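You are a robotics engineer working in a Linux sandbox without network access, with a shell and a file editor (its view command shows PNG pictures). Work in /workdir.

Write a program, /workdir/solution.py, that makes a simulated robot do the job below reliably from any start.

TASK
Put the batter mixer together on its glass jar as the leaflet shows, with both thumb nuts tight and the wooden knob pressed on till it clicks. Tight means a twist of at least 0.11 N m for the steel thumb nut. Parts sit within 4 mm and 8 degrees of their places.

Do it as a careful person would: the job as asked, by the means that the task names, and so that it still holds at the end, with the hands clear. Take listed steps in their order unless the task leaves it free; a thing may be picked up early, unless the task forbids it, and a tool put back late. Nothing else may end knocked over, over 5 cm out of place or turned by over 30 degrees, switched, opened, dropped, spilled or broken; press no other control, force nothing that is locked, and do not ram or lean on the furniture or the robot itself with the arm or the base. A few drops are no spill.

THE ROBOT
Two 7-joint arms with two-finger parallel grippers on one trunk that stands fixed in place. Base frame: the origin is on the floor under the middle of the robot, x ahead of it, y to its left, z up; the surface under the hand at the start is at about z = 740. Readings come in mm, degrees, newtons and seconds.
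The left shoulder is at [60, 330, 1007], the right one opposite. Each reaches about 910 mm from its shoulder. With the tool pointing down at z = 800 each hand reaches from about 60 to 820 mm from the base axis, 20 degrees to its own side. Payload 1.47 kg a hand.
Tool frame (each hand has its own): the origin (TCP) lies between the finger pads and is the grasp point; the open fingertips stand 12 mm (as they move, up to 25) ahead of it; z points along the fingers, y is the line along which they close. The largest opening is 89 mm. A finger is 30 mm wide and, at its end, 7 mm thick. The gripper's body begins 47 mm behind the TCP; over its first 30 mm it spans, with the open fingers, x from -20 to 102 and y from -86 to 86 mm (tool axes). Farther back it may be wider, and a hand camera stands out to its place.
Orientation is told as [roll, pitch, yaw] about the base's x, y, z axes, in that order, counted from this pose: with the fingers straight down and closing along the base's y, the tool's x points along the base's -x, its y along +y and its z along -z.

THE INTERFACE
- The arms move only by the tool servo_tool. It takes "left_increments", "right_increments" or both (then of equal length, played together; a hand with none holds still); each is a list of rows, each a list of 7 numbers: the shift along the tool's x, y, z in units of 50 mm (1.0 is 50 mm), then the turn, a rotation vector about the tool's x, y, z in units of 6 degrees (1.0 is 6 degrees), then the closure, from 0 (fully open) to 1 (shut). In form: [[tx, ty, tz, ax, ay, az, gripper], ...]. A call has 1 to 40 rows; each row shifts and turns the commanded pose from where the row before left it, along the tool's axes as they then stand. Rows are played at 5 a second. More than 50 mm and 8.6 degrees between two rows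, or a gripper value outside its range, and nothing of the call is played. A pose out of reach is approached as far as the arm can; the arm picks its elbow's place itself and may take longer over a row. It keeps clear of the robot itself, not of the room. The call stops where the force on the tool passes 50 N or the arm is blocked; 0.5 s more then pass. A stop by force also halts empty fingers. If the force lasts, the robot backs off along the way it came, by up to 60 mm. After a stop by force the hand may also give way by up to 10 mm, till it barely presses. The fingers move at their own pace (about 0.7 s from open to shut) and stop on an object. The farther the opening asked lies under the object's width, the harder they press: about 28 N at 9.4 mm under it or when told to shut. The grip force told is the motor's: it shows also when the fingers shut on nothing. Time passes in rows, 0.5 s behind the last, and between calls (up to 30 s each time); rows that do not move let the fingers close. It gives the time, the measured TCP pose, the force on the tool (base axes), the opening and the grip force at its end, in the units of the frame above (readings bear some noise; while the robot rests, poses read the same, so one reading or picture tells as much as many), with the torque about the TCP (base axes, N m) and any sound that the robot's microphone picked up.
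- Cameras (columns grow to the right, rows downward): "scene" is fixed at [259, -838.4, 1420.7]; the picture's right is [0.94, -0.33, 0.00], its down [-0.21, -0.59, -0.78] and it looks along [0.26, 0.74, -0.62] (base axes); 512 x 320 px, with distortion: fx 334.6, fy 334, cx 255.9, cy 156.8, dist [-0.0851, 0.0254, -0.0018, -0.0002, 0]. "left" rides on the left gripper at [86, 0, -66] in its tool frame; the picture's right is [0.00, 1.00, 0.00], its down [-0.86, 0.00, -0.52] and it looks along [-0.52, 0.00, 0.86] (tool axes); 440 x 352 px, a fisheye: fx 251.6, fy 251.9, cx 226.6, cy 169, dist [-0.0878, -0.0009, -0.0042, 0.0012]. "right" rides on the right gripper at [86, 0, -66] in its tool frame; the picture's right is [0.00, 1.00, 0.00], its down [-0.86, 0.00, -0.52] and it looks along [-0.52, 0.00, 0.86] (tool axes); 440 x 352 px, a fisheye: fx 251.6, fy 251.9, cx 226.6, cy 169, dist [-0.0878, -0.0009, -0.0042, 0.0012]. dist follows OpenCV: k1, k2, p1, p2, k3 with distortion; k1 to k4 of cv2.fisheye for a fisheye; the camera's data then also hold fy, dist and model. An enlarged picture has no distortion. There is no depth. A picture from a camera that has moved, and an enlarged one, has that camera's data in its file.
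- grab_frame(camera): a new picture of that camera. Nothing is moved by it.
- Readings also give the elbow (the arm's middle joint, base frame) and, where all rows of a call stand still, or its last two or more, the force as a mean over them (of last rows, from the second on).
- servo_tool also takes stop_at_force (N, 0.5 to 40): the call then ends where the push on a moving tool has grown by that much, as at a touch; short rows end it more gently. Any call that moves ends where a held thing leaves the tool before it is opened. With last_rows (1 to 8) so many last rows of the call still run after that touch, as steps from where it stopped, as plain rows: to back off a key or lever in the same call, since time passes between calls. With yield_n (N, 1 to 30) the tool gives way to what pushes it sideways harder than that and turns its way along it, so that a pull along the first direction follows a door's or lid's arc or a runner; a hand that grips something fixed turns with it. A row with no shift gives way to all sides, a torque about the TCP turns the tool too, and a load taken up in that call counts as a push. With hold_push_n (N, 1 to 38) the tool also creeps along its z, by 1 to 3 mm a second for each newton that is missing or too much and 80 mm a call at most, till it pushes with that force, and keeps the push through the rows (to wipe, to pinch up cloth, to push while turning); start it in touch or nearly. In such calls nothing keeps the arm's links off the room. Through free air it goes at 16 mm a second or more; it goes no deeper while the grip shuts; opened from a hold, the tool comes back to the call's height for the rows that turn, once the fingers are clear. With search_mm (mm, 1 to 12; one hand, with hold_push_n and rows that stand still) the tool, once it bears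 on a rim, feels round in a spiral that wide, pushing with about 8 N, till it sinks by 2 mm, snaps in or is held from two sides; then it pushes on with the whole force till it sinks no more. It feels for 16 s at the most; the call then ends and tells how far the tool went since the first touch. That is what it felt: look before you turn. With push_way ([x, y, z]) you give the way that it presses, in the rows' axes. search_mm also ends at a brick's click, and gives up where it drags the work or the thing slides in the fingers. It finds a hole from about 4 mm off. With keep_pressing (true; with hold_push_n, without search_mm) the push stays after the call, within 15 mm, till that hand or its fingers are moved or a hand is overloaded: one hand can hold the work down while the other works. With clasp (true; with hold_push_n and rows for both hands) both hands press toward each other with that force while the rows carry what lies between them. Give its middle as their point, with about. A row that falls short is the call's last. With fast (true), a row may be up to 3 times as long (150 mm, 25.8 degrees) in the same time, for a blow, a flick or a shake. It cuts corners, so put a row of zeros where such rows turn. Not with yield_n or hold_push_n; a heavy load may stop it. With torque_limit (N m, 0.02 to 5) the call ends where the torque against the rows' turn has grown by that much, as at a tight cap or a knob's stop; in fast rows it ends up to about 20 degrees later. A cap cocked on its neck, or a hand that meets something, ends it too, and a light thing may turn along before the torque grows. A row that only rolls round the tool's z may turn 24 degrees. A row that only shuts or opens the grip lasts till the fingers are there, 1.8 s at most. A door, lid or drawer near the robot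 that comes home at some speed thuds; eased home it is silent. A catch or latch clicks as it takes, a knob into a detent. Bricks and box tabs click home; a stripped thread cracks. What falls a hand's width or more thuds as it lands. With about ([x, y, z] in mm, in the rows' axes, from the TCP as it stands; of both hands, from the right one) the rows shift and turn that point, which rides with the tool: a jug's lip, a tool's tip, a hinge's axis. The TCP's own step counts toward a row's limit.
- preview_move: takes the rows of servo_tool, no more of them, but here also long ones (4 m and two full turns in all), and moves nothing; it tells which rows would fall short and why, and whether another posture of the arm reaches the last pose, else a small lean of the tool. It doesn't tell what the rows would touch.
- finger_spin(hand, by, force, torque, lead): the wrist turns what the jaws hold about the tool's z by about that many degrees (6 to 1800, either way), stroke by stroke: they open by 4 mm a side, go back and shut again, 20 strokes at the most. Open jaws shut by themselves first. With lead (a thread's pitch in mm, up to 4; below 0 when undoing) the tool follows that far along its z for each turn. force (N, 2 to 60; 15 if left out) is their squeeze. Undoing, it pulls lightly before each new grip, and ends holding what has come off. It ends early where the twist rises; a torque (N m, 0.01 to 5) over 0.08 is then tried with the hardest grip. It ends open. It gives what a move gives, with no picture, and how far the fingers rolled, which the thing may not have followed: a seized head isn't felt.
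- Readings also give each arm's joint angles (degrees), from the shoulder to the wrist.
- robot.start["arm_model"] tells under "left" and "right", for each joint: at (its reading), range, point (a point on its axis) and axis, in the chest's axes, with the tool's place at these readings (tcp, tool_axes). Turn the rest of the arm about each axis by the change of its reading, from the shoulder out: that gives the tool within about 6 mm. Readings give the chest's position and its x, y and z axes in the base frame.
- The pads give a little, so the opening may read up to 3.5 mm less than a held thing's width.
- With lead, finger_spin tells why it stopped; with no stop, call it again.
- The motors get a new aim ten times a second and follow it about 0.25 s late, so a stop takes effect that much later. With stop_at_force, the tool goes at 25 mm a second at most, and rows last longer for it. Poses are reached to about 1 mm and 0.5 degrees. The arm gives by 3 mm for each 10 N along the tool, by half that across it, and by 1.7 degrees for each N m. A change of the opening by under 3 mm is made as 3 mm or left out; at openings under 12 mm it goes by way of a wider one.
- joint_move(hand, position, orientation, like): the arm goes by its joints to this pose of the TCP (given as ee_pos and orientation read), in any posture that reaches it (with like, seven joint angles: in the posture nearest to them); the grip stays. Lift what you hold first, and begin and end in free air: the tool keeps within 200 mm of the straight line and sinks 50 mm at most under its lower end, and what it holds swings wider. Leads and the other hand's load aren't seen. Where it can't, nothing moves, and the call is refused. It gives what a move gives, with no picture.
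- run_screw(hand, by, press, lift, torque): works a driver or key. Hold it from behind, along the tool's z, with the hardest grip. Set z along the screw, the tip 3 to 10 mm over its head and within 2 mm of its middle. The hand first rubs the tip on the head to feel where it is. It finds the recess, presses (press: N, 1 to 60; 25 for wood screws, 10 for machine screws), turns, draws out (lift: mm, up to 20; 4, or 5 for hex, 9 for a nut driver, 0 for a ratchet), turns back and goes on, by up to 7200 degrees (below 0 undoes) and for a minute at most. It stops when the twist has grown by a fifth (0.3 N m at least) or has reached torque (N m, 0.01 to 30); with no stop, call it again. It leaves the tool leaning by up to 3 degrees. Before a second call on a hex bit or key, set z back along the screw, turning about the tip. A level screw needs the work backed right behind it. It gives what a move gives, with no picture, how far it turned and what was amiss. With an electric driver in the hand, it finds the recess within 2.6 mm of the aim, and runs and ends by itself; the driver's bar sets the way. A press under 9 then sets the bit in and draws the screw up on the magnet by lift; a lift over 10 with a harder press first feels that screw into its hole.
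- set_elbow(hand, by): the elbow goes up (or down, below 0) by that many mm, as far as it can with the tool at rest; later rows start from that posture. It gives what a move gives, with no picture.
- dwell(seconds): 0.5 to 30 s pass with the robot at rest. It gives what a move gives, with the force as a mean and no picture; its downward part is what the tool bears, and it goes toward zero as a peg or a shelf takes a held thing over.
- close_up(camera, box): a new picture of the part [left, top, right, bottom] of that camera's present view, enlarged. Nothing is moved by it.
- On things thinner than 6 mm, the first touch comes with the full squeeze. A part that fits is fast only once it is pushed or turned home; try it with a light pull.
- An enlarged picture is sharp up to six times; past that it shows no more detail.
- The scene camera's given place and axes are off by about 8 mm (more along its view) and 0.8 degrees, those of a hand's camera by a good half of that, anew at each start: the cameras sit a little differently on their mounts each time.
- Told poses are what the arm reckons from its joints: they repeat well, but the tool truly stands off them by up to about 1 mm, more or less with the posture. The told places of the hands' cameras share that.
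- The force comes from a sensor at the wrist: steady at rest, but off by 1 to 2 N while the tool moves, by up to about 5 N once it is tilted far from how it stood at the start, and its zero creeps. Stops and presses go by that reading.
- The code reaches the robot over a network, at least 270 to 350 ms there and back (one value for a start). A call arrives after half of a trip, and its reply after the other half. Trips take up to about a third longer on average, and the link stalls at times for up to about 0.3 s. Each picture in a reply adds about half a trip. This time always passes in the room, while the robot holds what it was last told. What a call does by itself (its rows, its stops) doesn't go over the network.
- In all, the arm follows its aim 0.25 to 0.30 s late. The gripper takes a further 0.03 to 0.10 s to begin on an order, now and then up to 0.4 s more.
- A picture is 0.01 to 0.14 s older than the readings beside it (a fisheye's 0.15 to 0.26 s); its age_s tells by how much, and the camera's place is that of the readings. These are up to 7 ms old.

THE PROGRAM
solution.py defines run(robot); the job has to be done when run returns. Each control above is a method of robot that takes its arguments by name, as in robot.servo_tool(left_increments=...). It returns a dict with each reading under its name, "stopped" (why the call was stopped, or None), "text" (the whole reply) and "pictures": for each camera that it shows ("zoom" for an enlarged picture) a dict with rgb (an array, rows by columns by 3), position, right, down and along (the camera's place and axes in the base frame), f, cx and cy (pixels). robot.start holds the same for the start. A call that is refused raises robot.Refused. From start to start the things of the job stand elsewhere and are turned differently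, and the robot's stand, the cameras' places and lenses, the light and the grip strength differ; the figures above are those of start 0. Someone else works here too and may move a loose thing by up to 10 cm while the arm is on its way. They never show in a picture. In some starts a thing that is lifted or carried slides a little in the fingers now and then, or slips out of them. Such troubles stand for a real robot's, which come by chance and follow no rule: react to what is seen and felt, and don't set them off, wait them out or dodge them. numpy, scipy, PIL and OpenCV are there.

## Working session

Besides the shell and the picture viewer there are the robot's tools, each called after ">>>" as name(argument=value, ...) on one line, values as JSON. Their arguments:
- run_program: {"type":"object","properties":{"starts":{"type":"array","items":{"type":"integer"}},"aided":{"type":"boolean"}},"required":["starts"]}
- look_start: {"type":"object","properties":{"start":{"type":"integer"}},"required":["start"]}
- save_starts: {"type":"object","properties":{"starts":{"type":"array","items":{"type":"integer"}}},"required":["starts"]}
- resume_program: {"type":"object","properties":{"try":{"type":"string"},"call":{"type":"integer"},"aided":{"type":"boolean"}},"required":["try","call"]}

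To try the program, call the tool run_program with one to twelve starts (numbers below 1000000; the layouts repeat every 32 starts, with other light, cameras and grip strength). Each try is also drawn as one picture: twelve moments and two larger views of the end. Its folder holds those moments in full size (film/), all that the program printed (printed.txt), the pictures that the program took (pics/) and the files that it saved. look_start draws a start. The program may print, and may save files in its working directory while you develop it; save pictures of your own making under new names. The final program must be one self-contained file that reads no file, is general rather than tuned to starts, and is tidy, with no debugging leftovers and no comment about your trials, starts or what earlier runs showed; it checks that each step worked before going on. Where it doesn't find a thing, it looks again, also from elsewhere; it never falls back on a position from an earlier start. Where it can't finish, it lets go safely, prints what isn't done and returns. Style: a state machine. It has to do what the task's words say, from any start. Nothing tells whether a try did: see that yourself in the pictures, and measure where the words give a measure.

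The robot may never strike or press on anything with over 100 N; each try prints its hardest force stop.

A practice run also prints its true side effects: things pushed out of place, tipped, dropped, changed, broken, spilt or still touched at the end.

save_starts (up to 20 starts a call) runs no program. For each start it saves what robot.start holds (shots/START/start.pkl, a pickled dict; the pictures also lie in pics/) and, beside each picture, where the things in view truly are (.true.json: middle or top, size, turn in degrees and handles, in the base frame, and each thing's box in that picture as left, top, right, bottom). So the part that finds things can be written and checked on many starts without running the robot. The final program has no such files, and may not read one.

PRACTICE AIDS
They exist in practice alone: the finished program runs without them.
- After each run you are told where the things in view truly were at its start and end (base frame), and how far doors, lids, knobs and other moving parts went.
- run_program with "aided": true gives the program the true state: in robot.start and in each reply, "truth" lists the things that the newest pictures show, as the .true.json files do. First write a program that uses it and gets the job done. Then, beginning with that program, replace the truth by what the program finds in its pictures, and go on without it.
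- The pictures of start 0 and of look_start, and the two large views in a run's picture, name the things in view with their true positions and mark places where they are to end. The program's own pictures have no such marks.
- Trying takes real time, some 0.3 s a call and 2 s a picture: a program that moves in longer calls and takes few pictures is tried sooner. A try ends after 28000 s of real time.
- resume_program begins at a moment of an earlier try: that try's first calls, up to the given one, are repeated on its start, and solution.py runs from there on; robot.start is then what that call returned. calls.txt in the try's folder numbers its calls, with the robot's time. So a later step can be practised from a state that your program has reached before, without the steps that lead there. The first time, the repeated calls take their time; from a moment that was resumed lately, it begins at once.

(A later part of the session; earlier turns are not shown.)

```bash
cd /workdir; cat src/43_world.py src/45_arm.py
```

```text
# ---------------------------------------------------------------- what stands where

TABLE_HEIGHT, SURVEY_DOUBT = 740.0, 6.0
TRUNK = balls([-150, 0, 700], [-150, 0, 1500], 120, 10)


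class Trouble(Exception):
    """A step did not work out as planned."""


class Lost(Trouble):
    """Something is not where it was thought to be."""


class Blocked(Trouble):
    """A hand finds no way to a pose."""


class Thing:
    """A part at a pose, which may be off by `doubt` mm."""

    def __init__(self, kind, T, doubt=0.0):
        self.kind, self.T, self.doubt = kind, T, doubt

    @property
    def core(self):
        return apply(self.T, self.kind.core)

    @property
    def cloud(self):
        return apply(self.T, self.kind.cloud)


class World:
    def __init__(self):
        self.table, self.board, self.sheet = TABLE_HEIGHT, None, np.zeros((0, 3))
        self.loose, self.built, self.arms, self.bumps = [], {}, [], []

    def inside_board(self, points):
        """How far inside the board's outline some points lie."""
        local = (points[..., :2] - self.board[:2, 3]) @ self.board[:2, :2]
        return (BOARD_HALF - np.abs(local)).min(-1)

    def support(self, points, margin=0.0):
        """Height of the board or the table under some points."""
        if self.board is None:
            return self.table + BOARD_THICK
        return self.table + BOARD_THICK * (self.inside_board(points) > -margin)

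    def headroom(self, points):
        """Height of some points over the board or the table."""
        return points[..., 2] - self.support(points, 3.0)

    def resting(self, kind, xy, R):
        """Pose of a part that rests with its core over xy."""
        T = pose([*xy, 0] - R @ kind.core, R)
        return shifted(T, Z * (self.support(np.array(xy)) - apply(T, kind.cloud)[:, 2].min()))

    def may_roll_off(self, thing):
        """Whether a thing is a knob that lies tipped over between the board and the table's near edge."""
        near = (thing.core - self.board[:3, 3]) @ self.board[:3, 0] < 5 - BOARD_HALF[0]
        return thing.kind.name == "knob" and near and 20 < angle(thing.T[:3, 2], Z) < 160

    def set_leaflet(self, T):
        if T is not None:
            ups, alongs = np.linspace(0, LEAFLET_HEIGHT, 34), np.linspace(-0.5, 0.5, 48) * LEAFLET_WIDTH
            self.sheet = apply(T, [[up, along, 0] for up in ups for along in alongs])

    def things(self):
        return self.loose + list(self.built.values())

    def base(self):
        """The part by which the mixer's place is known."""
        return self.built.get("plate", self.built["jar"])

    def lid(self):
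        """Points of the plate and of what sits on it."""
        return [point for thing in self.built.values() if "plate" in self.built
                for point in thing.cloud if point[2] > self.built["plate"].T[2, 3]]

    def move_mixer(self, move, doubt):
        for thing in self.built.values():
            thing.T, thing.doubt = move @ thing.T, doubt

    def top(self):
        """Height of the tallest thing, the leaflet aside."""
        return max([thing.cloud[:, 2].max() for thing in self.things()], default=self.table + 200)

    def free_spots(self, radius, count):
        """Places on the board with room for a part, well within reach of both arms."""
        grid = np.array(list(itertools.product(*[np.arange(-half, half, 10.0) for half in BOARD_HALF], [0])))
        spots = apply(self.board, grid)[:, :2]
        taken = np.vstack([self.sheet] + [thing.cloud for thing in self.things()])
        room = np.minimum(cKDTree(taken[:, :2]).query(spots)[0], self.inside_board(spots) + 20) - radius
        reach = np.array([np.linalg.norm(spots - arm.chain.shoulder[:2], axis=1) for arm in self.arms])
        cost = np.maximum(65 - room, 0) / 10 + np.maximum(reach.max(0) - 560, 0) / 25 + 99 * (room < 18)
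        found = []
        for _ in range(count):
            found.append((cost.min(), spots[cost.argmin()]))
            cost[np.linalg.norm(spots - found[-1][1], axis=1) < 70] = 999
        return found


class Obstacles:
    """What one arm has to keep clear of just now; with no arm named, what stays when the other one is away."""

    def __init__(self, world, arm, without=None):
        self.world = world
        groups = [(world.sheet, 7.0)] + [(points, 1.0) for points in world.bumps]
        groups += [(thing.cloud, thing.doubt) for thing in world.things() if thing is not without]
        self.robot = np.vstack([TRUNK] + [other.chain.column for other in world.arms])
        for other in world.arms:
            if arm is not None and other is not arm:
                groups += [(apply(other.tool, hand(other.gap).points), 5.0), (other.load(other.tool), 1.0)]
                self.robot = np.vstack([self.robot, *other.chain.links(other.joints)])
        self.points = np.vstack([points for points, _ in groups])
        self.doubt = np.concatenate([np.full(len(points), doubt) for points, doubt in groups])
        self.tree = cKDTree(self.points)

    def from_hand(self, T, gap):
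        """Least distance between the hand and the things; up to 30 mm."""
        local = apply(inv(T), self.points)
        near = (np.abs(local - [29, 0, -122]) < [120, 120, 180]).all(1)
        return float((hand(gap).distance(local[near]) - self.doubt[near]).min(initial=30))

    def under_hand(self, T, gap):
        return float(self.world.headroom(apply(T, hand(gap).points)).min())

    def from_points(self, points):
        """Least distance between some points and the things; up to 100 mm."""
        distance, index = self.tree.query(points, distance_upper_bound=100)
        near = np.isfinite(distance)
        return float((distance[near] - self.doubt[index[near]]).min(initial=100))


# ---------------------------------------------------------------- one arm

TOOL_AT_REST = np.diag([-1.0, 1.0, -1.0])
JOINT_MARGIN, LEAST_SLACK, SHARED_ROOM, TOUCH = 8, 8, 40, 5


class Refusal(Trouble):
    """The robot would not take a call."""


class Link:
    """The robot and its latest readings."""

    def __init__(self, robot):
        self.robot, self.reply, self.picture, self.sounds = robot, dict(robot.start), None, ""

    def call(self, control, **arguments):
        try:
            reply = getattr(self.robot, control)(**arguments)
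        except self.robot.Refused as refusal:
            raise Refusal(f"{control} was refused: {refusal}") from refusal
        self.reply.update(reply)
        self.picture = reply["pictures"].get("zoom")
        self.sounds += f" {reply['heard']}" if "heard" in reply else ""
        return reply["stopped"]


class Arm:
    """Moves one hand clear of the things in the world, and looks with its camera."""

    def __init__(self, link, name, world, dice):
        start = link.reply
        self.link, self.name, self.world, self.dice = link, name, world, dice
        self.chain = Chain(start["arm_model"][name], pose(start["chest position"], np.array(start["chest axes"]).T))
        self.lens, self.correction, self.zeros = start["pictures"][name], np.eye(4), np.zeros(7)
        self.mount = inv(self.tool) @ camera_pose(self.lens)
        self.home = pose([400, 1.7 * self.chain.shoulder[1], 1100], downward(0))
        self.aim, self.closure = self.tool, 0.0
        self.held, self.grip, self.width = None, None, 0.0
        self.postures, self.shunned, self.stuck = {}, [], False

    def read(self, key):
        return np.array(self.link.reply[f"{self.name}_{key}"], float)

    @property
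    def joints(self):
        return self.read("joint angles")

    @property
    def tool(self):
        """Where the tool is: its told pose, corrected for the zeros of the joints."""
        R = Rotation.from_euler("xyz", self.read("orientation"), degrees=True).as_matrix()
        return bend(self.chain.forward(self.joints)[1:], self.zeros) @ pose(self.read("ee_pos"), R @ TOOL_AT_REST)

    @property
    def gap(self):
        return float(self.read("finger_gap"))

    def load(self, T):
        """Points of the held part, with the tool at T."""
        return np.zeros((0, 3)) if self.held is None else apply(T @ self.grip, self.held.kind.cloud[::3])

    # -- what can be reached

    def posture(self, T):
        """The easiest posture that reaches T, or None."""
        if self.chain.slack(T) < LEAST_SLACK:
            return None
        key = (*np.round(T[:3, 3] / 8), *np.round(T[:3, :3].ravel() * 12))
        if key not in self.postures:
            found = [q for q in self.chain.postures(T) if self.within_limits(q, JOINT_MARGIN + 6)]
            self.postures[key] = min(found, key=lambda q: self.chain.strain(q)[0], default=None)
        return self.postures[key]

    def within_limits(self, q, margin):
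        return (q > self.chain.low + margin).all() and (q < self.chain.high - margin).all()

    def forearm_room(self, obstacles, q):
        forearm = self.chain.links(q)[1]
        things = min(obstacles.from_points(forearm[:, :3]), self.world.headroom(forearm[:, :3]).min()) - 60
        return min(things, clearance(forearm, obstacles.robot) + SHARED_ROOM)

    def effort(self, obstacles, T):
        """How hard T is for the arm; infinite if it is out of reach."""
        q, room = self.posture(T), clearance(apply(T, hand(40).points), obstacles.robot)
        if q is None or room < 0 or self.forearm_room(obstacles, q) < 10:
            return np.inf
        failures = sum(norm(S[:3, 3] - T[:3, 3]) < 120 and turn_between(S, T) < 12 for S in self.shunned)
        return self.chain.strain(q)[0] + max(0, 45 - self.chain.slack(T)) / 15 + max(0, 25 - room) / 3 + 10 * failures

    def elbow_room(self, T, other, S):
        """Least distance between this arm at T and the other at S, hand against hand aside."""
        mine, theirs = np.vstack(self.chain.links(self.posture(T))), np.vstack(other.chain.links(other.posture(S)))
        return min(clearance(mine, theirs) + SHARED_ROOM,
                   clearance(apply(T, hand(40).points), theirs), clearance(apply(S, hand(40).points), mine))

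    def room(self, obstacles, T):
        """Least distance of the hand at T, and of what it holds, from anything."""
        load, gap = self.load(T), self.gap
        return min(obstacles.from_hand(T, gap), obstacles.under_hand(T, gap),
                   obstacles.from_points(load), self.world.headroom(load).min(initial=30),
                   clearance(apply(T, hand(gap).points), obstacles.robot))

    def follow(self, obstacles, q, way, margin):
        """Posture in which straight moves through some poses end, or None if they are not free."""
        for A, B in zip(way, way[1:]):
            need = min(margin, self.room(obstacles, way[0]), self.room(obstacles, way[-1])) - 1
            for T in between(A, B, int(max(norm(B[:3, 3] - A[:3, 3]) / 15, turn_between(A, B) / 6)) + 1):
                q = self.chain.descend(T, q, relax=False)
                if q is None or not self.within_limits(q, JOINT_MARGIN):
                    return None
                if self.room(obstacles, T) < need or self.forearm_room(obstacles, q) < 0:
                    return None
        return q

    def can_swing(self, obstacles, q, end, margin):
        """Whether the way by the joints between two postures is free."""
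        postures = np.linspace(q, end, 30)
        rooms = [min(self.room(obstacles, self.chain.forward(q)[0]), self.forearm_room(obstacles, q) + 20) for q in postures]
        return min(rooms) >= min(margin + 8, rooms[0], rooms[-1]) - 1

    def detour(self, obstacles, q, end):
        """A posture drawn by lot by way of which the joints get freely from q to the end; None if it will not do."""
        via = q + (end - q) * self.dice.random(7) + self.dice.normal(0, 10, 7)
        start, place, finish = (self.chain.forward(posture)[0][:3, 3] for posture in (q, via, end))
        near = norm(place - (start + finish) / 2) < 300 and place[2] > min(start[2], finish[2])
        if near and self.within_limits(via, JOINT_MARGIN + 6):
            if self.can_swing(obstacles, q, via, 12) and self.can_swing(obstacles, via, end, 12):
                return via
        return None

    def raised(self, T, extra):
        """T, lifted till the hand and its load are well over everything that stands on the table."""
        lowest = np.vstack([apply(T, hand(self.gap).points), self.load(T)])[:, 2].min()
        T = shifted(T, Z * max(0, self.world.top() + 55 + extra - lowest))
        for _ in range(6):
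            if self.chain.slack(T) < 3 * LEAST_SLACK:
                T = shifted(T, 15 * unit((self.chain.shoulder - T[:3, 3]) * [1, 1, 0]))
        return T

    def ways_up(self, T):
        """Ways from T to a pose over everything: straight up, or first back along the fingers."""
        backed = [T @ pose([0, 0, -back]) for back in (0, 60, 25)]
        return [[T, S, self.raised(S, extra)] for extra in (0, 90) for S in backed]

    def route(self, T, by_joints):
        """The legs of a free way to T, each a pose and, if it is gone by the joints, a posture.

        An arm that has just found no way also tries detours.
        """
        obstacles, here, q, best = Obstacles(self.world, self), self.tool, self.joints, self.posture(T)
        if best is None:
            raise Blocked(f"the {self.name} arm does not reach there")

        def straight(start, way):
            end = None if by_joints else self.follow(obstacles, start, way, margin)
            return end is not None and self.chain.strain(end)[0] < self.chain.strain(best)[0] + 0.5

        for margin in (12, 6, 2):
            if straight(q, [here, T]):
                return [(T, None)]
            exits = [(way[1:], self.follow(obstacles, q, way, margin)) for way in self.ways_up(here)] + [([here], q)]
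            entries = [(way[::-1], self.chain.descend(way[-1], best)) for way in self.ways_up(T)] + [([T], best)]
            exits = [(way, end) for way, end in exits if end is not None]
            entries = [(way, start) for way, start in entries
                       if start is not None and self.follow(obstacles, start, way, margin) is not None]
            for (out, q_up), (down, q_over) in itertools.product(exits, entries):
                crossing = self.follow(obstacles, q_up, [out[-1], down[0]], margin)
                if crossing is not None and straight(crossing, down):
                    return [(S, None) for S in out + down]
                if self.can_swing(obstacles, q_up, q_over, margin):
                    return [(S, None) for S in out] + [(down[0], q_over)] + [(S, None) for S in down[1:]]
        pairs = itertools.product(exits, [(down, q_over) for down, q_over in entries if len(down) > 1])
        for (out, q_up), (down, q_over) in itertools.islice(itertools.cycle(pairs), 400 if self.stuck else 0):
            via = self.detour(obstacles, q_up, q_over)
            if via is not None:
                swings = [(self.chain.forward(via)[0], via), (down[0], q_over)]
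                return [(S, None) for S in out] + swings + [(S, None) for S in down[1:]]
        raise Blocked(f"no free way for the {self.name} arm")

    # -- moves

    def call(self, control, **arguments):
        """Work a control of this arm, and see that it has not lost what it holds."""
        stopped = self.link.call(control, **arguments)
        if self.held is not None and self.gap < 1.5:
            name, self.held, self.aim = self.held.kind.name, None, self.tool
            raise Lost(f"the {name} slipped out of the fingers")
        return stopped

    def go(self, T, gap=None):
        """Take the hand to T through free air; empty jaws are first set to a gap."""
        if self.held is None and gap is not None and abs(self.gap - gap) > 3:
            self.jaws(gap)
        try:
            if not any(all(self.leg(S, q) for S, q in self.route(T, by_joints)) for by_joints in (False, True)):
                raise Blocked(f"the {self.name} hand did not get where it was sent")
        except Blocked:
            self.shunned.append(T)
            self.stuck = True
            raise
        self.stuck = False

    def leg(self, T, q):
        """Go to T, straight or into a posture. Gives whether the hand got there."""
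        if q is None and norm(T[:3, 3] - self.aim[:3, 3]) < 1 and turn_between(T, self.aim) < 0.4:
            return True
        stopped = self.line(T) if q is None else self.swing(T, q)
        self.aim = self.tool
        if stopped:
            raise Lost(f"the {self.name} hand met something on its way")
        return norm(self.aim[:3, 3] - T[:3, 3]) < 10 and turn_between(self.aim, T) < 4

    def joint_move(self, T, q):
        angles = Rotation.from_matrix(T[:3, :3] @ TOOL_AT_REST).as_euler("xyz", degrees=True)
        stopped = self.call("joint_move", hand=self.name, position=T[:3, 3].tolist(), orientation=angles.tolist(),
                            like=q.tolist())
        self.aim = self.tool
        return stopped

    def swing(self, T, q):
        """Go to T by the joints. If the robot will not, go the same way in short stages."""
        with contextlib.suppress(Refusal):
            return self.joint_move(T, q)
        stages = np.linspace(self.joints, q, 7)[1:]
        for S, stage in zip([self.chain.forward(stage)[0] for stage in stages[:-1]] + [T], stages):
            try:
                stopped = self.joint_move(S, stage)
            except Refusal:
                stopped = self.line(S)
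            if stopped or norm(self.tool[:3, 3] - S[:3, 3]) > 30:
                break
        return stopped

    def line(self, *targets, step=25.0, rest=1, **options):
        """Move the commanded pose straight to each target in turn. Gives the reason if the move was stopped."""
        poses = [self.aim]
        for T in targets:
            count = max(norm(T[:3, 3] - poses[-1][:3, 3]) / step, turn_between(poses[-1], T) / min(7, 1 + step / 2))
            poses += between(poses[-1], T, min(int(count) + 1, 41 - rest - len(poses)))
        moves = [inv(A) @ B for A, B in zip(poses, poses[1:])] + [np.eye(4)] * rest
        rows = [[*(move[:3, 3] / 50), *(rotvec(move[:3, :3]) / 6), self.closure] for move in moves]
        stopped = self.call("servo_tool", **{f"{self.name}_increments": np.round(rows, 7).tolist()}, **options)
        self.aim = self.tool if stopped else poses[-1]
        return stopped

    def settle(self, T):
        """Bring the hand, which is near T, right onto it. Gives the offset of the commanded pose."""
        for _ in range(3):
            if norm(T[:3, 3] - self.tool[:3, 3]) > 0.25 or turn_between(T, self.tool) > 0.15:
                self.line(T @ inv(self.tool) @ self.aim, step=4, rest=2)
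        return self.aim @ inv(self.tool)

    def lower(self, T):
        """Lower the hand gently to T, or till it touches something. Gives how far over T it is then."""
        if self.aim[2, 3] - T[2, 3] < 50 or not self.line(shifted(T, 25 * Z), step=4, rest=0, stop_at_force=TOUCH):
            self.line(T, step=1.5, stop_at_force=TOUCH)
        return self.tool[2, 3] - T[2, 3]

    def sink(self, T, near):
        """Lower the hand to within `near` of T; wherever it lands on a rim, try again close by."""
        if self.lower(T) < near:
            return True
        for shift in np.vstack([ring(0.8, 0, n=6), ring(1.6, 0, n=8, phase=20)]):
            lift = self.tool[2, 3] - T[2, 3] + 2.5
            self.line(shifted(self.aim, 2.5 * Z), shifted(T, shift + lift * Z), step=1.5)
            if self.lower(shifted(T, shift)) < near:
                return True
        return False

    def bear_down(self, T, force, enough=lambda: False):
        """Lower the hand onto what is at T and press on it, up to that force. Gives the force reached."""
        free, pressed = self.read("force")[2], 0.0
        self.lower(T)
        while pressed < force and self.aim[2, 3] > T[2, 3] - 1.2 * force - 5 and not enough():
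            if self.line(shifted(self.aim, -min(3, 0.6 + (force - pressed) / 5) * Z), step=1, rest=2):
                break
            pressed = self.read("force")[2] - free
        return pressed

    @contextlib.contextmanager
    def leaning(self, T, force):
        """Keep the shut fingers pressed down on what is at T; they come and go along their own length."""
        hover = shifted(T, 15 * Z)
        self.go(hover @ pose([0, 0, -70]), 0)
        try:
            self.line(hover, step=6, stop_at_force=2 * TOUCH)
            if self.bear_down(self.settle(shifted(T, 8 * Z)) @ T, force) < force or abs(self.tool[2, 3] - T[2, 3]) > 7:
                raise Trouble(f"the {self.name} fingers did not come to rest on the mixer")
            yield
        finally:
            self.line(hover, hover @ pose([0, 0, -70]), step=6)

    def jaws(self, gap):
        self.closure = float(np.clip(1 - gap / FULL_GAP, 0, 1))
        self.link.call("servo_tool", **{f"{self.name}_increments": [[0.0] * 6 + [self.closure]]})

    def spin(self, degrees, torque):
        """Screw what is between the jaws on or off. Gives whether the twist reached that torque."""
        stopped = self.call("finger_spin", hand=self.name, by=degrees, lead=float(np.copysign(THREAD_PITCH, degrees)),
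                            torque=torque)
        self.aim, self.closure = self.tool, 1 - self.gap / FULL_GAP
        return "torque asked for" in (stopped or "")

    # -- looking

    def look(self, point, radius, unscreened=()):
        """Enlarged picture of the ball round a point. Things that are not to count as in the way may be named."""
        local = apply(inv(self.tool @ self.mount @ self.correction), point)
        flat = local[:2] / local[2]
        half = radius / local[2] * np.sqrt(1 + flat ** 2)
        rim = lens_project(self.lens, np.array([[*(flat + half * s), 1] for s in ((-1, 0), (0, -1), (1, 0), (0, 1))]))
        size = np.array(self.lens["rgb"].shape[1::-1])
        low, high = np.clip(rim.min(0), 0, size - 20), np.clip(rim.max(0), 20, size)
        self.link.call("close_up", camera=self.name, box=[*low.tolist(), *high.tolist()])
        screens = [(thing.kind.shape, thing.T) for thing in self.world.built.values() if thing not in unscreened]
        for arm in self.world.arms:
            screens += finger_screens(arm.tool, arm.gap)
            if arm.held not in (None, *unscreened):
                screens.append((arm.held.kind.shape, arm.tool @ arm.grip))
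        return View(self.link.picture, self.name, self.tool @ self.mount, self.correction, screens)

    def tour(self, point, radius, count, variety=0.0):
        """Go to so many places from which a thing shows from different sides, and yield at each."""
        if self.held is None and self.gap < FULL_GAP - 3:
            self.jaws(FULL_GAP)
        obstacles, earlier = Obstacles(self.world, self), []
        sight = turn(Y, 0 if self.held is None else 22) @ self.mount[:3, 2]
        for i in range(count):
            distance = 150 + 1.3 * radius + 90 * variety * (i % 2)
            options = []
            for side, tilt in itertools.product(range(0, 360, 30), (-32, -20, 0, 20, 32)):
                R = downward(side, angle(sight, Z) + tilt)
                way, T = R @ sight, pose(point - R @ (distance * sight + self.mount[:3, 3]), R)
                back = next((d for d in range(0, 161, 20) if self.room(obstacles, shifted(T, -d * way)) > 20), None)
                if back is None:
                    continue
                T = shifted(T, -back * way)
                clear = obstacles.from_points(point - np.outer(np.arange(radius + 30, distance, 10), way))
                cost = back / 50 + max(0, 25 - clear) / 6 + turn_between(self.aim, T) / 90 + abs(abs(tilt) - 20) / 40
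                cost += max(0, 45 - min([angle(way, w) for w, _ in earlier], default=45)) / 6
                cost += variety * max(0, 70 - min([turn_between(T, S) for _, S in earlier], default=70)) / 10
                options.append((cost + 0.6 * self.dice.random(), way, T))
            options.sort(key=first)
            reachable = ((cost + self.effort(obstacles, T), way, T) for cost, way, T in options)
            best = itertools.islice((option for option in reachable if option[0] < np.inf), 5)
            for _, way, T in sorted(best, key=first):
                with contextlib.suppress(Blocked):
                    self.go(T)
                    break
            else:
                raise Trouble(f"the {self.name} camera gets no view")
            earlier.append((way, T))
            yield
```

```bash
cd /workdir; sed -n 255,350p src/70_job.py; cat src/60_grasp.py
```

```text
            leans = [turn(heading(side), lean) for lean in (1.2, 2.4) for side in range(0, 360, 45)]
            return track(views, part.kind, Prior(T, (0.7, 0.7, 1, 3, 3, 10)), 1.5, leans)
        if part.kind.name == "beater":
            return seek(views, part.kind, Prior(T, (1, 1, 1, 0.3, 0.3, 10)), SMALL_TURNS, (3, 3, 1))
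        depth = 4 + step.travel / 2
        return seek(views, part.kind, Prior(T, (1.5, 1.5, depth, 2, 2, 10)), SMALL_TURNS, (3, 3, depth))

    def showing(self, thing):
        """Middle and radius of what shows of a part of the mixer."""
        if thing.kind.name == "beater" and "plate" in self.world.built:
            return apply(thing.T, [0, 0, BEATER_LENGTH - 8]), 20
        return thing.core, thing.kind.radius + 8

    # -- planning

    def goals(self, step):
        """The poses at which the step's part may end."""
        anchor = self.world.built[step.on].T
        place = [*apply(anchor, step.at)[:2], self.world.built["jar"].T[2, 3] + step.height]
        goals = [pose(place, turn(Z, bearing(anchor[:3, 0]) + spin)) @ pose([*-np.array(step.socket), 0])
                 for spin in step.spins]
        if step.kind == "crank":
            return [min(goals, key=lambda goal: goal[:3, 0] @ self.world.built["plate"].T[:3, 1])]
        return goals

    def fitting(self, arm, obstacles, grip, width):
        """(cost, pose) of the tool for fitting the part with this grip."""
        options = [(0, goal @ inv(grip)) for goal in self.goals(self.step)]
        return best_landing(arm, obstacles, options, width, self.step.rise)

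    def parking(self, arm, obstacles, spots, grip, width):
        """(cost, pose) of the tool for laying the part down with this grip."""
        return best_landing(arm, obstacles, rest_options(self.world, spots, self.part.kind, grip, width), width, 30)

    def shaft_grasp(self, arm):
        """(cost, grasp) with which an arm can stand a beater in its socket."""
        obstacles = Obstacles(self.world, None, self.part)
        grasps = [grasp for grasp in shaft_hold().usable(self.goals(self.step)[0], self.world, True) if grasp.T[1, 1] > 0.9]
        return min(((grasp.cost + self.fitting(arm, obstacles, inv(grasp.T), grasp.width)[0], grasp)
                    for grasp in grasps), key=first)

    def plan(self):
        """Choose the arm and the grasp. A part that cannot go straight to its place is first laid down elsewhere.

        If there is no grasp at all, the things beside it that the close look did not bear out are forgotten.
        """
        part, world, plan = self.part, self.world, None
        obstacles = Obstacles(world, None, part)
        if part.kind.name == "beater":
            shafts = {arm: self.shaft_grasp(self.other(arm)) for arm in self.arms}
            plan, self.onward = plan_pick(world, self.arms, part, lambda arm, grasp: shafts[arm][0] + min(
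                map(first, passes(inv(grasp.T), grasp.width, shafts[arm][1])), default=np.inf), True), self.hand_over
        elif part.kind.name == self.step.kind:
            plan, self.onward = plan_pick(world, self.arms, part, lambda arm, grasp: self.fitting(
                arm, obstacles, inv(grasp.T), grasp.width)[0], True), self.fit
        if plan is None:
            spots = world.free_spots(part.kind.radius, 3)
            plan, self.onward = plan_pick(world, self.arms, part, lambda arm, grasp: self.parking(
                arm, obstacles, spots, inv(grasp.T), grasp.width)[0], False), self.park
        if plan is None:
            self.part, world.bumps = None, []
            world.loose = [thing for thing in world.loose if thing not in (part, *self.doubtful_beside(part))] + [part]
            raise Trouble(f"no grasp reaches the {part.kind.name}")
        _, self.arm, self.grasp, self.opening = plan
        return self.pick

    # -- handling

    def take(self, arm, grasp, spread):
        """From just before the part: look once more, slide the open jaws over it and shut them."""
        part = self.part
        view = arm.look(part.core, part.kind.radius + 10, [part])
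        score, T = seek([view], part.kind, Prior(part.T, spread, pose(part.core)), [np.eye(3)], 2 * np.array(spread[:3]))
        if score < 0.8 * part.kind.clear:
            raise (Lost if part in self.world.loose else Trouble)(f"the {part.kind.name} has shifted")
        part.T = T
        offset = arm.settle(T @ grasp.T @ pose([0, 0, 10 - APPROACH]))
        if arm.line(offset @ T @ grasp.T, step=3, stop_at_force=6) and norm((inv(arm.tool) @ T @ grasp.T)[:3, 3]) > 2:
            self.world.bumps.append(apply(arm.tool, fingertips(arm.gap)))
            arm.line(arm.tool @ pose([0, 0, -APPROACH]), step=10)
            raise Trouble(f"the fingers met something beside the {part.kind.name}")
        arm.jaws(0)
        if not -5 < arm.gap - grasp.width < 3:
            arm.jaws(max(grasp.width, arm.gap) + 2 * SPARE)
            arm.line(arm.tool @ pose([0, 0, -APPROACH]), step=10)
            raise Trouble(f"the jaws did not get hold of the {part.kind.name}")
        slip = (inv(arm.tool) @ T @ grasp.T)[:3, 3] * [1, 0, 1]
        arm.held, arm.grip, arm.width = part, pose(slip) @ inv(grasp.T), grasp.width
        self.world.bumps.clear()

    def check_grip(self, arm):
        """Measure how the part sits in the jaws. One that cannot be made out there is to be laid down."""
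        kind, expected = arm.held.kind, arm.tool @ arm.grip
        view = arm.look(apply(expected, kind.core), kind.radius + 14, [arm.held])
        score, T = track_held(view, kind, expected, arm.tool @ pose([0, 0, tip_length(arm.gap) - 6]))
        if score < FAIR_FIT:
# ---------------------------------------------------------------- grasps

SPARE, TIGHT_SPARE, RELEASE_SPARE, APPROACH = 5.5, 2.5, 3.5, 45


class Grasp:
    """The tool's pose T on a part that is `width` wide there. With `fits` the fingers end over its seat."""

    def __init__(self, T, width, cost, fits):
        self.T, self.width, self.cost, self.fits = T, width, cost, fits


class Hold:
    """A place where the jaws can take a part across its axis, between two heights.

    widths: the part's width for each bearing of the tool. floor: how low the fingers may reach.
    proud: how far before the axis the pads meet it. deepest: how far past that the fingertips may reach.
    weakness: what it counts against the hold that it is not a firm one.
    """

    def __init__(self, widths, low, high, floor, pitches, at=(0, 0), offsets=(-12, -6, 0, 6, 12),
                 proud=0, deepest=18, weakness=0):
        line = np.linspace(-0.5, 0.5, 21) * (high - low)
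        self.grasps, groups = [], []
        for group, (pitch, offset, side) in enumerate(itertools.product(pitches, offsets, widths)):
            R = downward(side, pitch)
            middle = [*at, (low + high) / 2] - proud * np.sign(pitch) * heading(side)
            for bite in range(-3, deepest + 1):
                covered = (np.abs(line * R[2, 0] - offset) < PAD_HALF - 2) & (bite - line * R[2, 2] > 0.7)
                overlap = covered.mean() * (high - low)
                if overlap > 4:
                    tip = middle + R @ [offset, 0, bite]
                    cost = 5 * max(0, 1 - overlap / min(high - low, 16)) + 0.12 * (18 - bite) + 0.06 * abs(offset)
                    self.grasps.append(Grasp(pose(tip - R[:, 2] * tip_length(widths[side]), R), widths[side],
                                             cost + weakness, tip[2] - PAD_HALF * abs(R[2, 0]) >= floor))
                    groups.append(group)
        self.groups = np.array(groups)
        self.costs = np.array([grasp.cost for grasp in self.grasps])
        self.fits = np.array([grasp.fits for grasp in self.grasps])
        self.poses = np.array([grasp.T for grasp in self.grasps])
        self.corners = np.array([apply(grasp.T, [[x, y * (grasp.width / 2 + out), tip_length(grasp.width)]
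                                                 for x in (-PAD_HALF, PAD_HALF) for y in (-1, 1) for out in (0, SPARE + 7)])
                                 for grasp in self.grasps])

    def usable(self, T, world, fitting):
        """The deepest grasp of each group that comes from above and keeps the fingertips off the table."""
        up = T[2, :3] @ self.poses[:, :3, :3]
        good = (up[:, 2] < -0.52) & (np.abs(up[:, 1]) < 0.42) & (self.fits | (not fitting))
        good &= world.headroom(apply(T, self.corners)).min(1) > 1.6
        order = np.flatnonzero(good)[np.argsort(self.costs[good])]
        return [self.grasps[i] for i in order[np.unique(self.groups[order], return_index=True)[1]]]


STEEP, LEVEL, ANY_WAY = range(-30, 31, 15), (*range(-120, -59, 15), *range(60, 121, 15)), range(-135, 136, 15)


def around(width, count, phase=0.0):
    return {phase + 360 * i / count: width for i in range(count)}


@functools.cache
def shaft_hold():
    """The square end of its shaft, by which a beater is stood in its socket."""
    return Hold(around(6, 4), 108, 122, 106.5, STEEP, offsets=(-6, 0, 6))


@functools.cache
def holds(name):
    """The holds by which a kind of part is picked up.

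    A beater is taken across its cage, by the upper two wires or by one; by its shaft only to lay it elsewhere.
    """
    if name == "beater":
        return [Hold(around(43.2, 4), 32, 58, 0, LEVEL),
                Hold(around(31.3, 4, 45), 32, 58, 0, LEVEL, proud=14.2),
                Hold(around(31.3, 4, 45), 32, 58, 0, LEVEL, proud=14.2, deepest=9),
                Hold(around(2.7, 4), 32, 58, 0, (-105, -90, -75, 75, 90, 105), offsets=(-6, 0, 6),
                     proud=20.1, deepest=9, weakness=1.5),
                Hold(around(8.8, 12), 85, 107, np.inf, LEVEL, offsets=(0,), weakness=5)]
    return [Hold(*{
        "plate": (around(10, 24), 8, 26, 8, STEEP, AXLE),
        "brass gear": (around(24.8, BRASS_TEETH, BRASS_PHASE + 90 + 180 / BRASS_TEETH), 0, GEAR_THICK, 1.8, ANY_WAY),
        "red gear": (around(18, 24), 14, 36, 18, range(-90, 91, 15)),
        "bridge": (around(28, 2), 0, BRIDGE_THICK, 1.5, STEEP),
        "thumb nut": (around(NUT_WIDTH, 12, 15), NUT_COLLAR, NUT_THICK, 2, ANY_WAY),
        "crank": (around(22, 2), 0, CRANK_THICK, 1.8, range(-45, 46, 15), (-8, 0)),
        "knob": (around(25, 24), 21, 31, 4, ANY_WAY),
    }[name])]


def tilt_cost(T):
    return (angle(T[:3, 2], -Z) / 28) ** 2


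def cramp_cost(room):
    return 0.5 * max(0, 7 - room) + 2 * max(0, 2 - room)


def passes(grip, width, grasp):
    """(cost, grasp) for each quarter turn of a grasp on a beater's shaft that keeps clear of the hand that holds it."""
    turned = [pose(R=turn(Z, quarter)) @ grasp.T for quarter in QUARTERS]
    rooms = [hand(width + 20).distance(apply(grip @ T, hand(24).points)).min() for T in turned]
    return [(max(0, 30 - room) / 6, Grasp(T, grasp.width, 0, True)) for room, T in zip(rooms, turned) if room > 6]


def plan_pick(world, arms, thing, onward, fitting):
    """The best (cost, arm, grasp, gap) for picking a part up, or None. onward(arm, grasp) is the cost of what follows."""
    obstacles, options, found = Obstacles(world, None, thing), [], []
    for grasp in (grasp for hold in holds(thing.kind.name) for grasp in hold.usable(thing.T, world, fitting)):
        T = thing.T @ grasp.T
        if max(arm.chain.slack(T) for arm in arms) < LEAST_SLACK:
            continue
        for spare, cost in ((SPARE, 0), (TIGHT_SPARE, 2)):
            gap = grasp.width + 2 * spare
            way = [shifted(T, -share * APPROACH * along) for along in (T[:3, 2], -Z) for share in (0.5, 1)]
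            room = min(obstacles.from_hand(S, gap) for S in (T, *way))
            free = obstacles.under_hand(T, gap) > 1.2 and hand(gap).distance(apply(inv(grasp.T), thing.kind.cloud)).min() > 1.5
            if room > 0.3 and free:
                options.append((cost + grasp.cost + tilt_cost(T) + 8 * T[2, 1] ** 2 + cramp_cost(room), grasp, gap))
            if room > 3:
                break
    for cost, grasp, gap in sorted(options, key=first):
        if len(found) >= 16 or found and cost > min(plan[0] for plan in found):
            break
        T = thing.T @ grasp.T
        for arm in arms:
            if arm.chain.slack(T) >= LEAST_SLACK:
                total = cost + onward(arm, grasp) + 0.5 * arm.dice.random()
                total += arm.effort(obstacles, T) if total < np.inf else 0
                if total < np.inf and arm.posture(T @ pose([0, 0, -APPROACH])) is not None:
                    found.append((total, arm, grasp, gap))
    return min(found, key=first, default=None)


def best_landing(arm, obstacles, options, width, rise):
    """The best (cost, pose) among some for the tool to set a part down at; (inf, None) if none will do."""
    gap, best, tried = max(width + 2 * RELEASE_SPARE, 15), (np.inf, None), 0
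    options = [(cost + tilt_cost(T), T) for cost, T in options if T[2, 2] < -0.52 and arm.chain.slack(T) >= LEAST_SLACK]
    for cost, T in sorted(options, key=first):
        if cost > best[0] or tried >= 12:
            break
        room = min(obstacles.from_hand(S, gap) for S in (T, shifted(T, Z * rise / 2), T @ pose([0, 0, -20])))
        if room > 0.7 and arm.posture(shifted(T, Z * rise)) is not None:
            tried += 1
            best = min(best, (cost + cramp_cost(room) + arm.effort(obstacles, T), T), key=first)
    return best


def rest_options(world, spots, kind, grip, width):
    """(cost, pose) of the tool for laying a part down so that it is easier to take again."""
    upright = 180 - np.degrees(np.arctan2(grip[0, 2], grip[2, 2]))
    tilts = {"beater": {98: 0, 70: 6, 50: 12}, "knob": {0: 0, 80: 3}}.get(kind.name, {0: 0, 30: 3, 90: 12})
    options = []
    for (cost, spot), side, tilt, sign in itertools.product(spots, range(0, 360, 30), tilts, (-1, 1)):
        lean = wrap(upright + sign * tilt)
        if abs(lean) < 58 and (tilt or sign > 0):
            rest = world.resting(kind, spot, downward(side, lean) @ grip[:3, :3])
            T = rest @ inv(grip)
            drop = max(0, 1.5 - world.headroom(apply(T, hand(width + 2 * RELEASE_SPARE).points)).min())
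            facing = angle(rest[:3, 2] * [1, 1, 0], -X) / 30 * (tilt >= 80 and kind.name != "beater")
            if drop < 10:
                options.append((cost + tilts[tilt] + 0.5 * drop + facing, shifted(T, Z * drop)))
    return options
```

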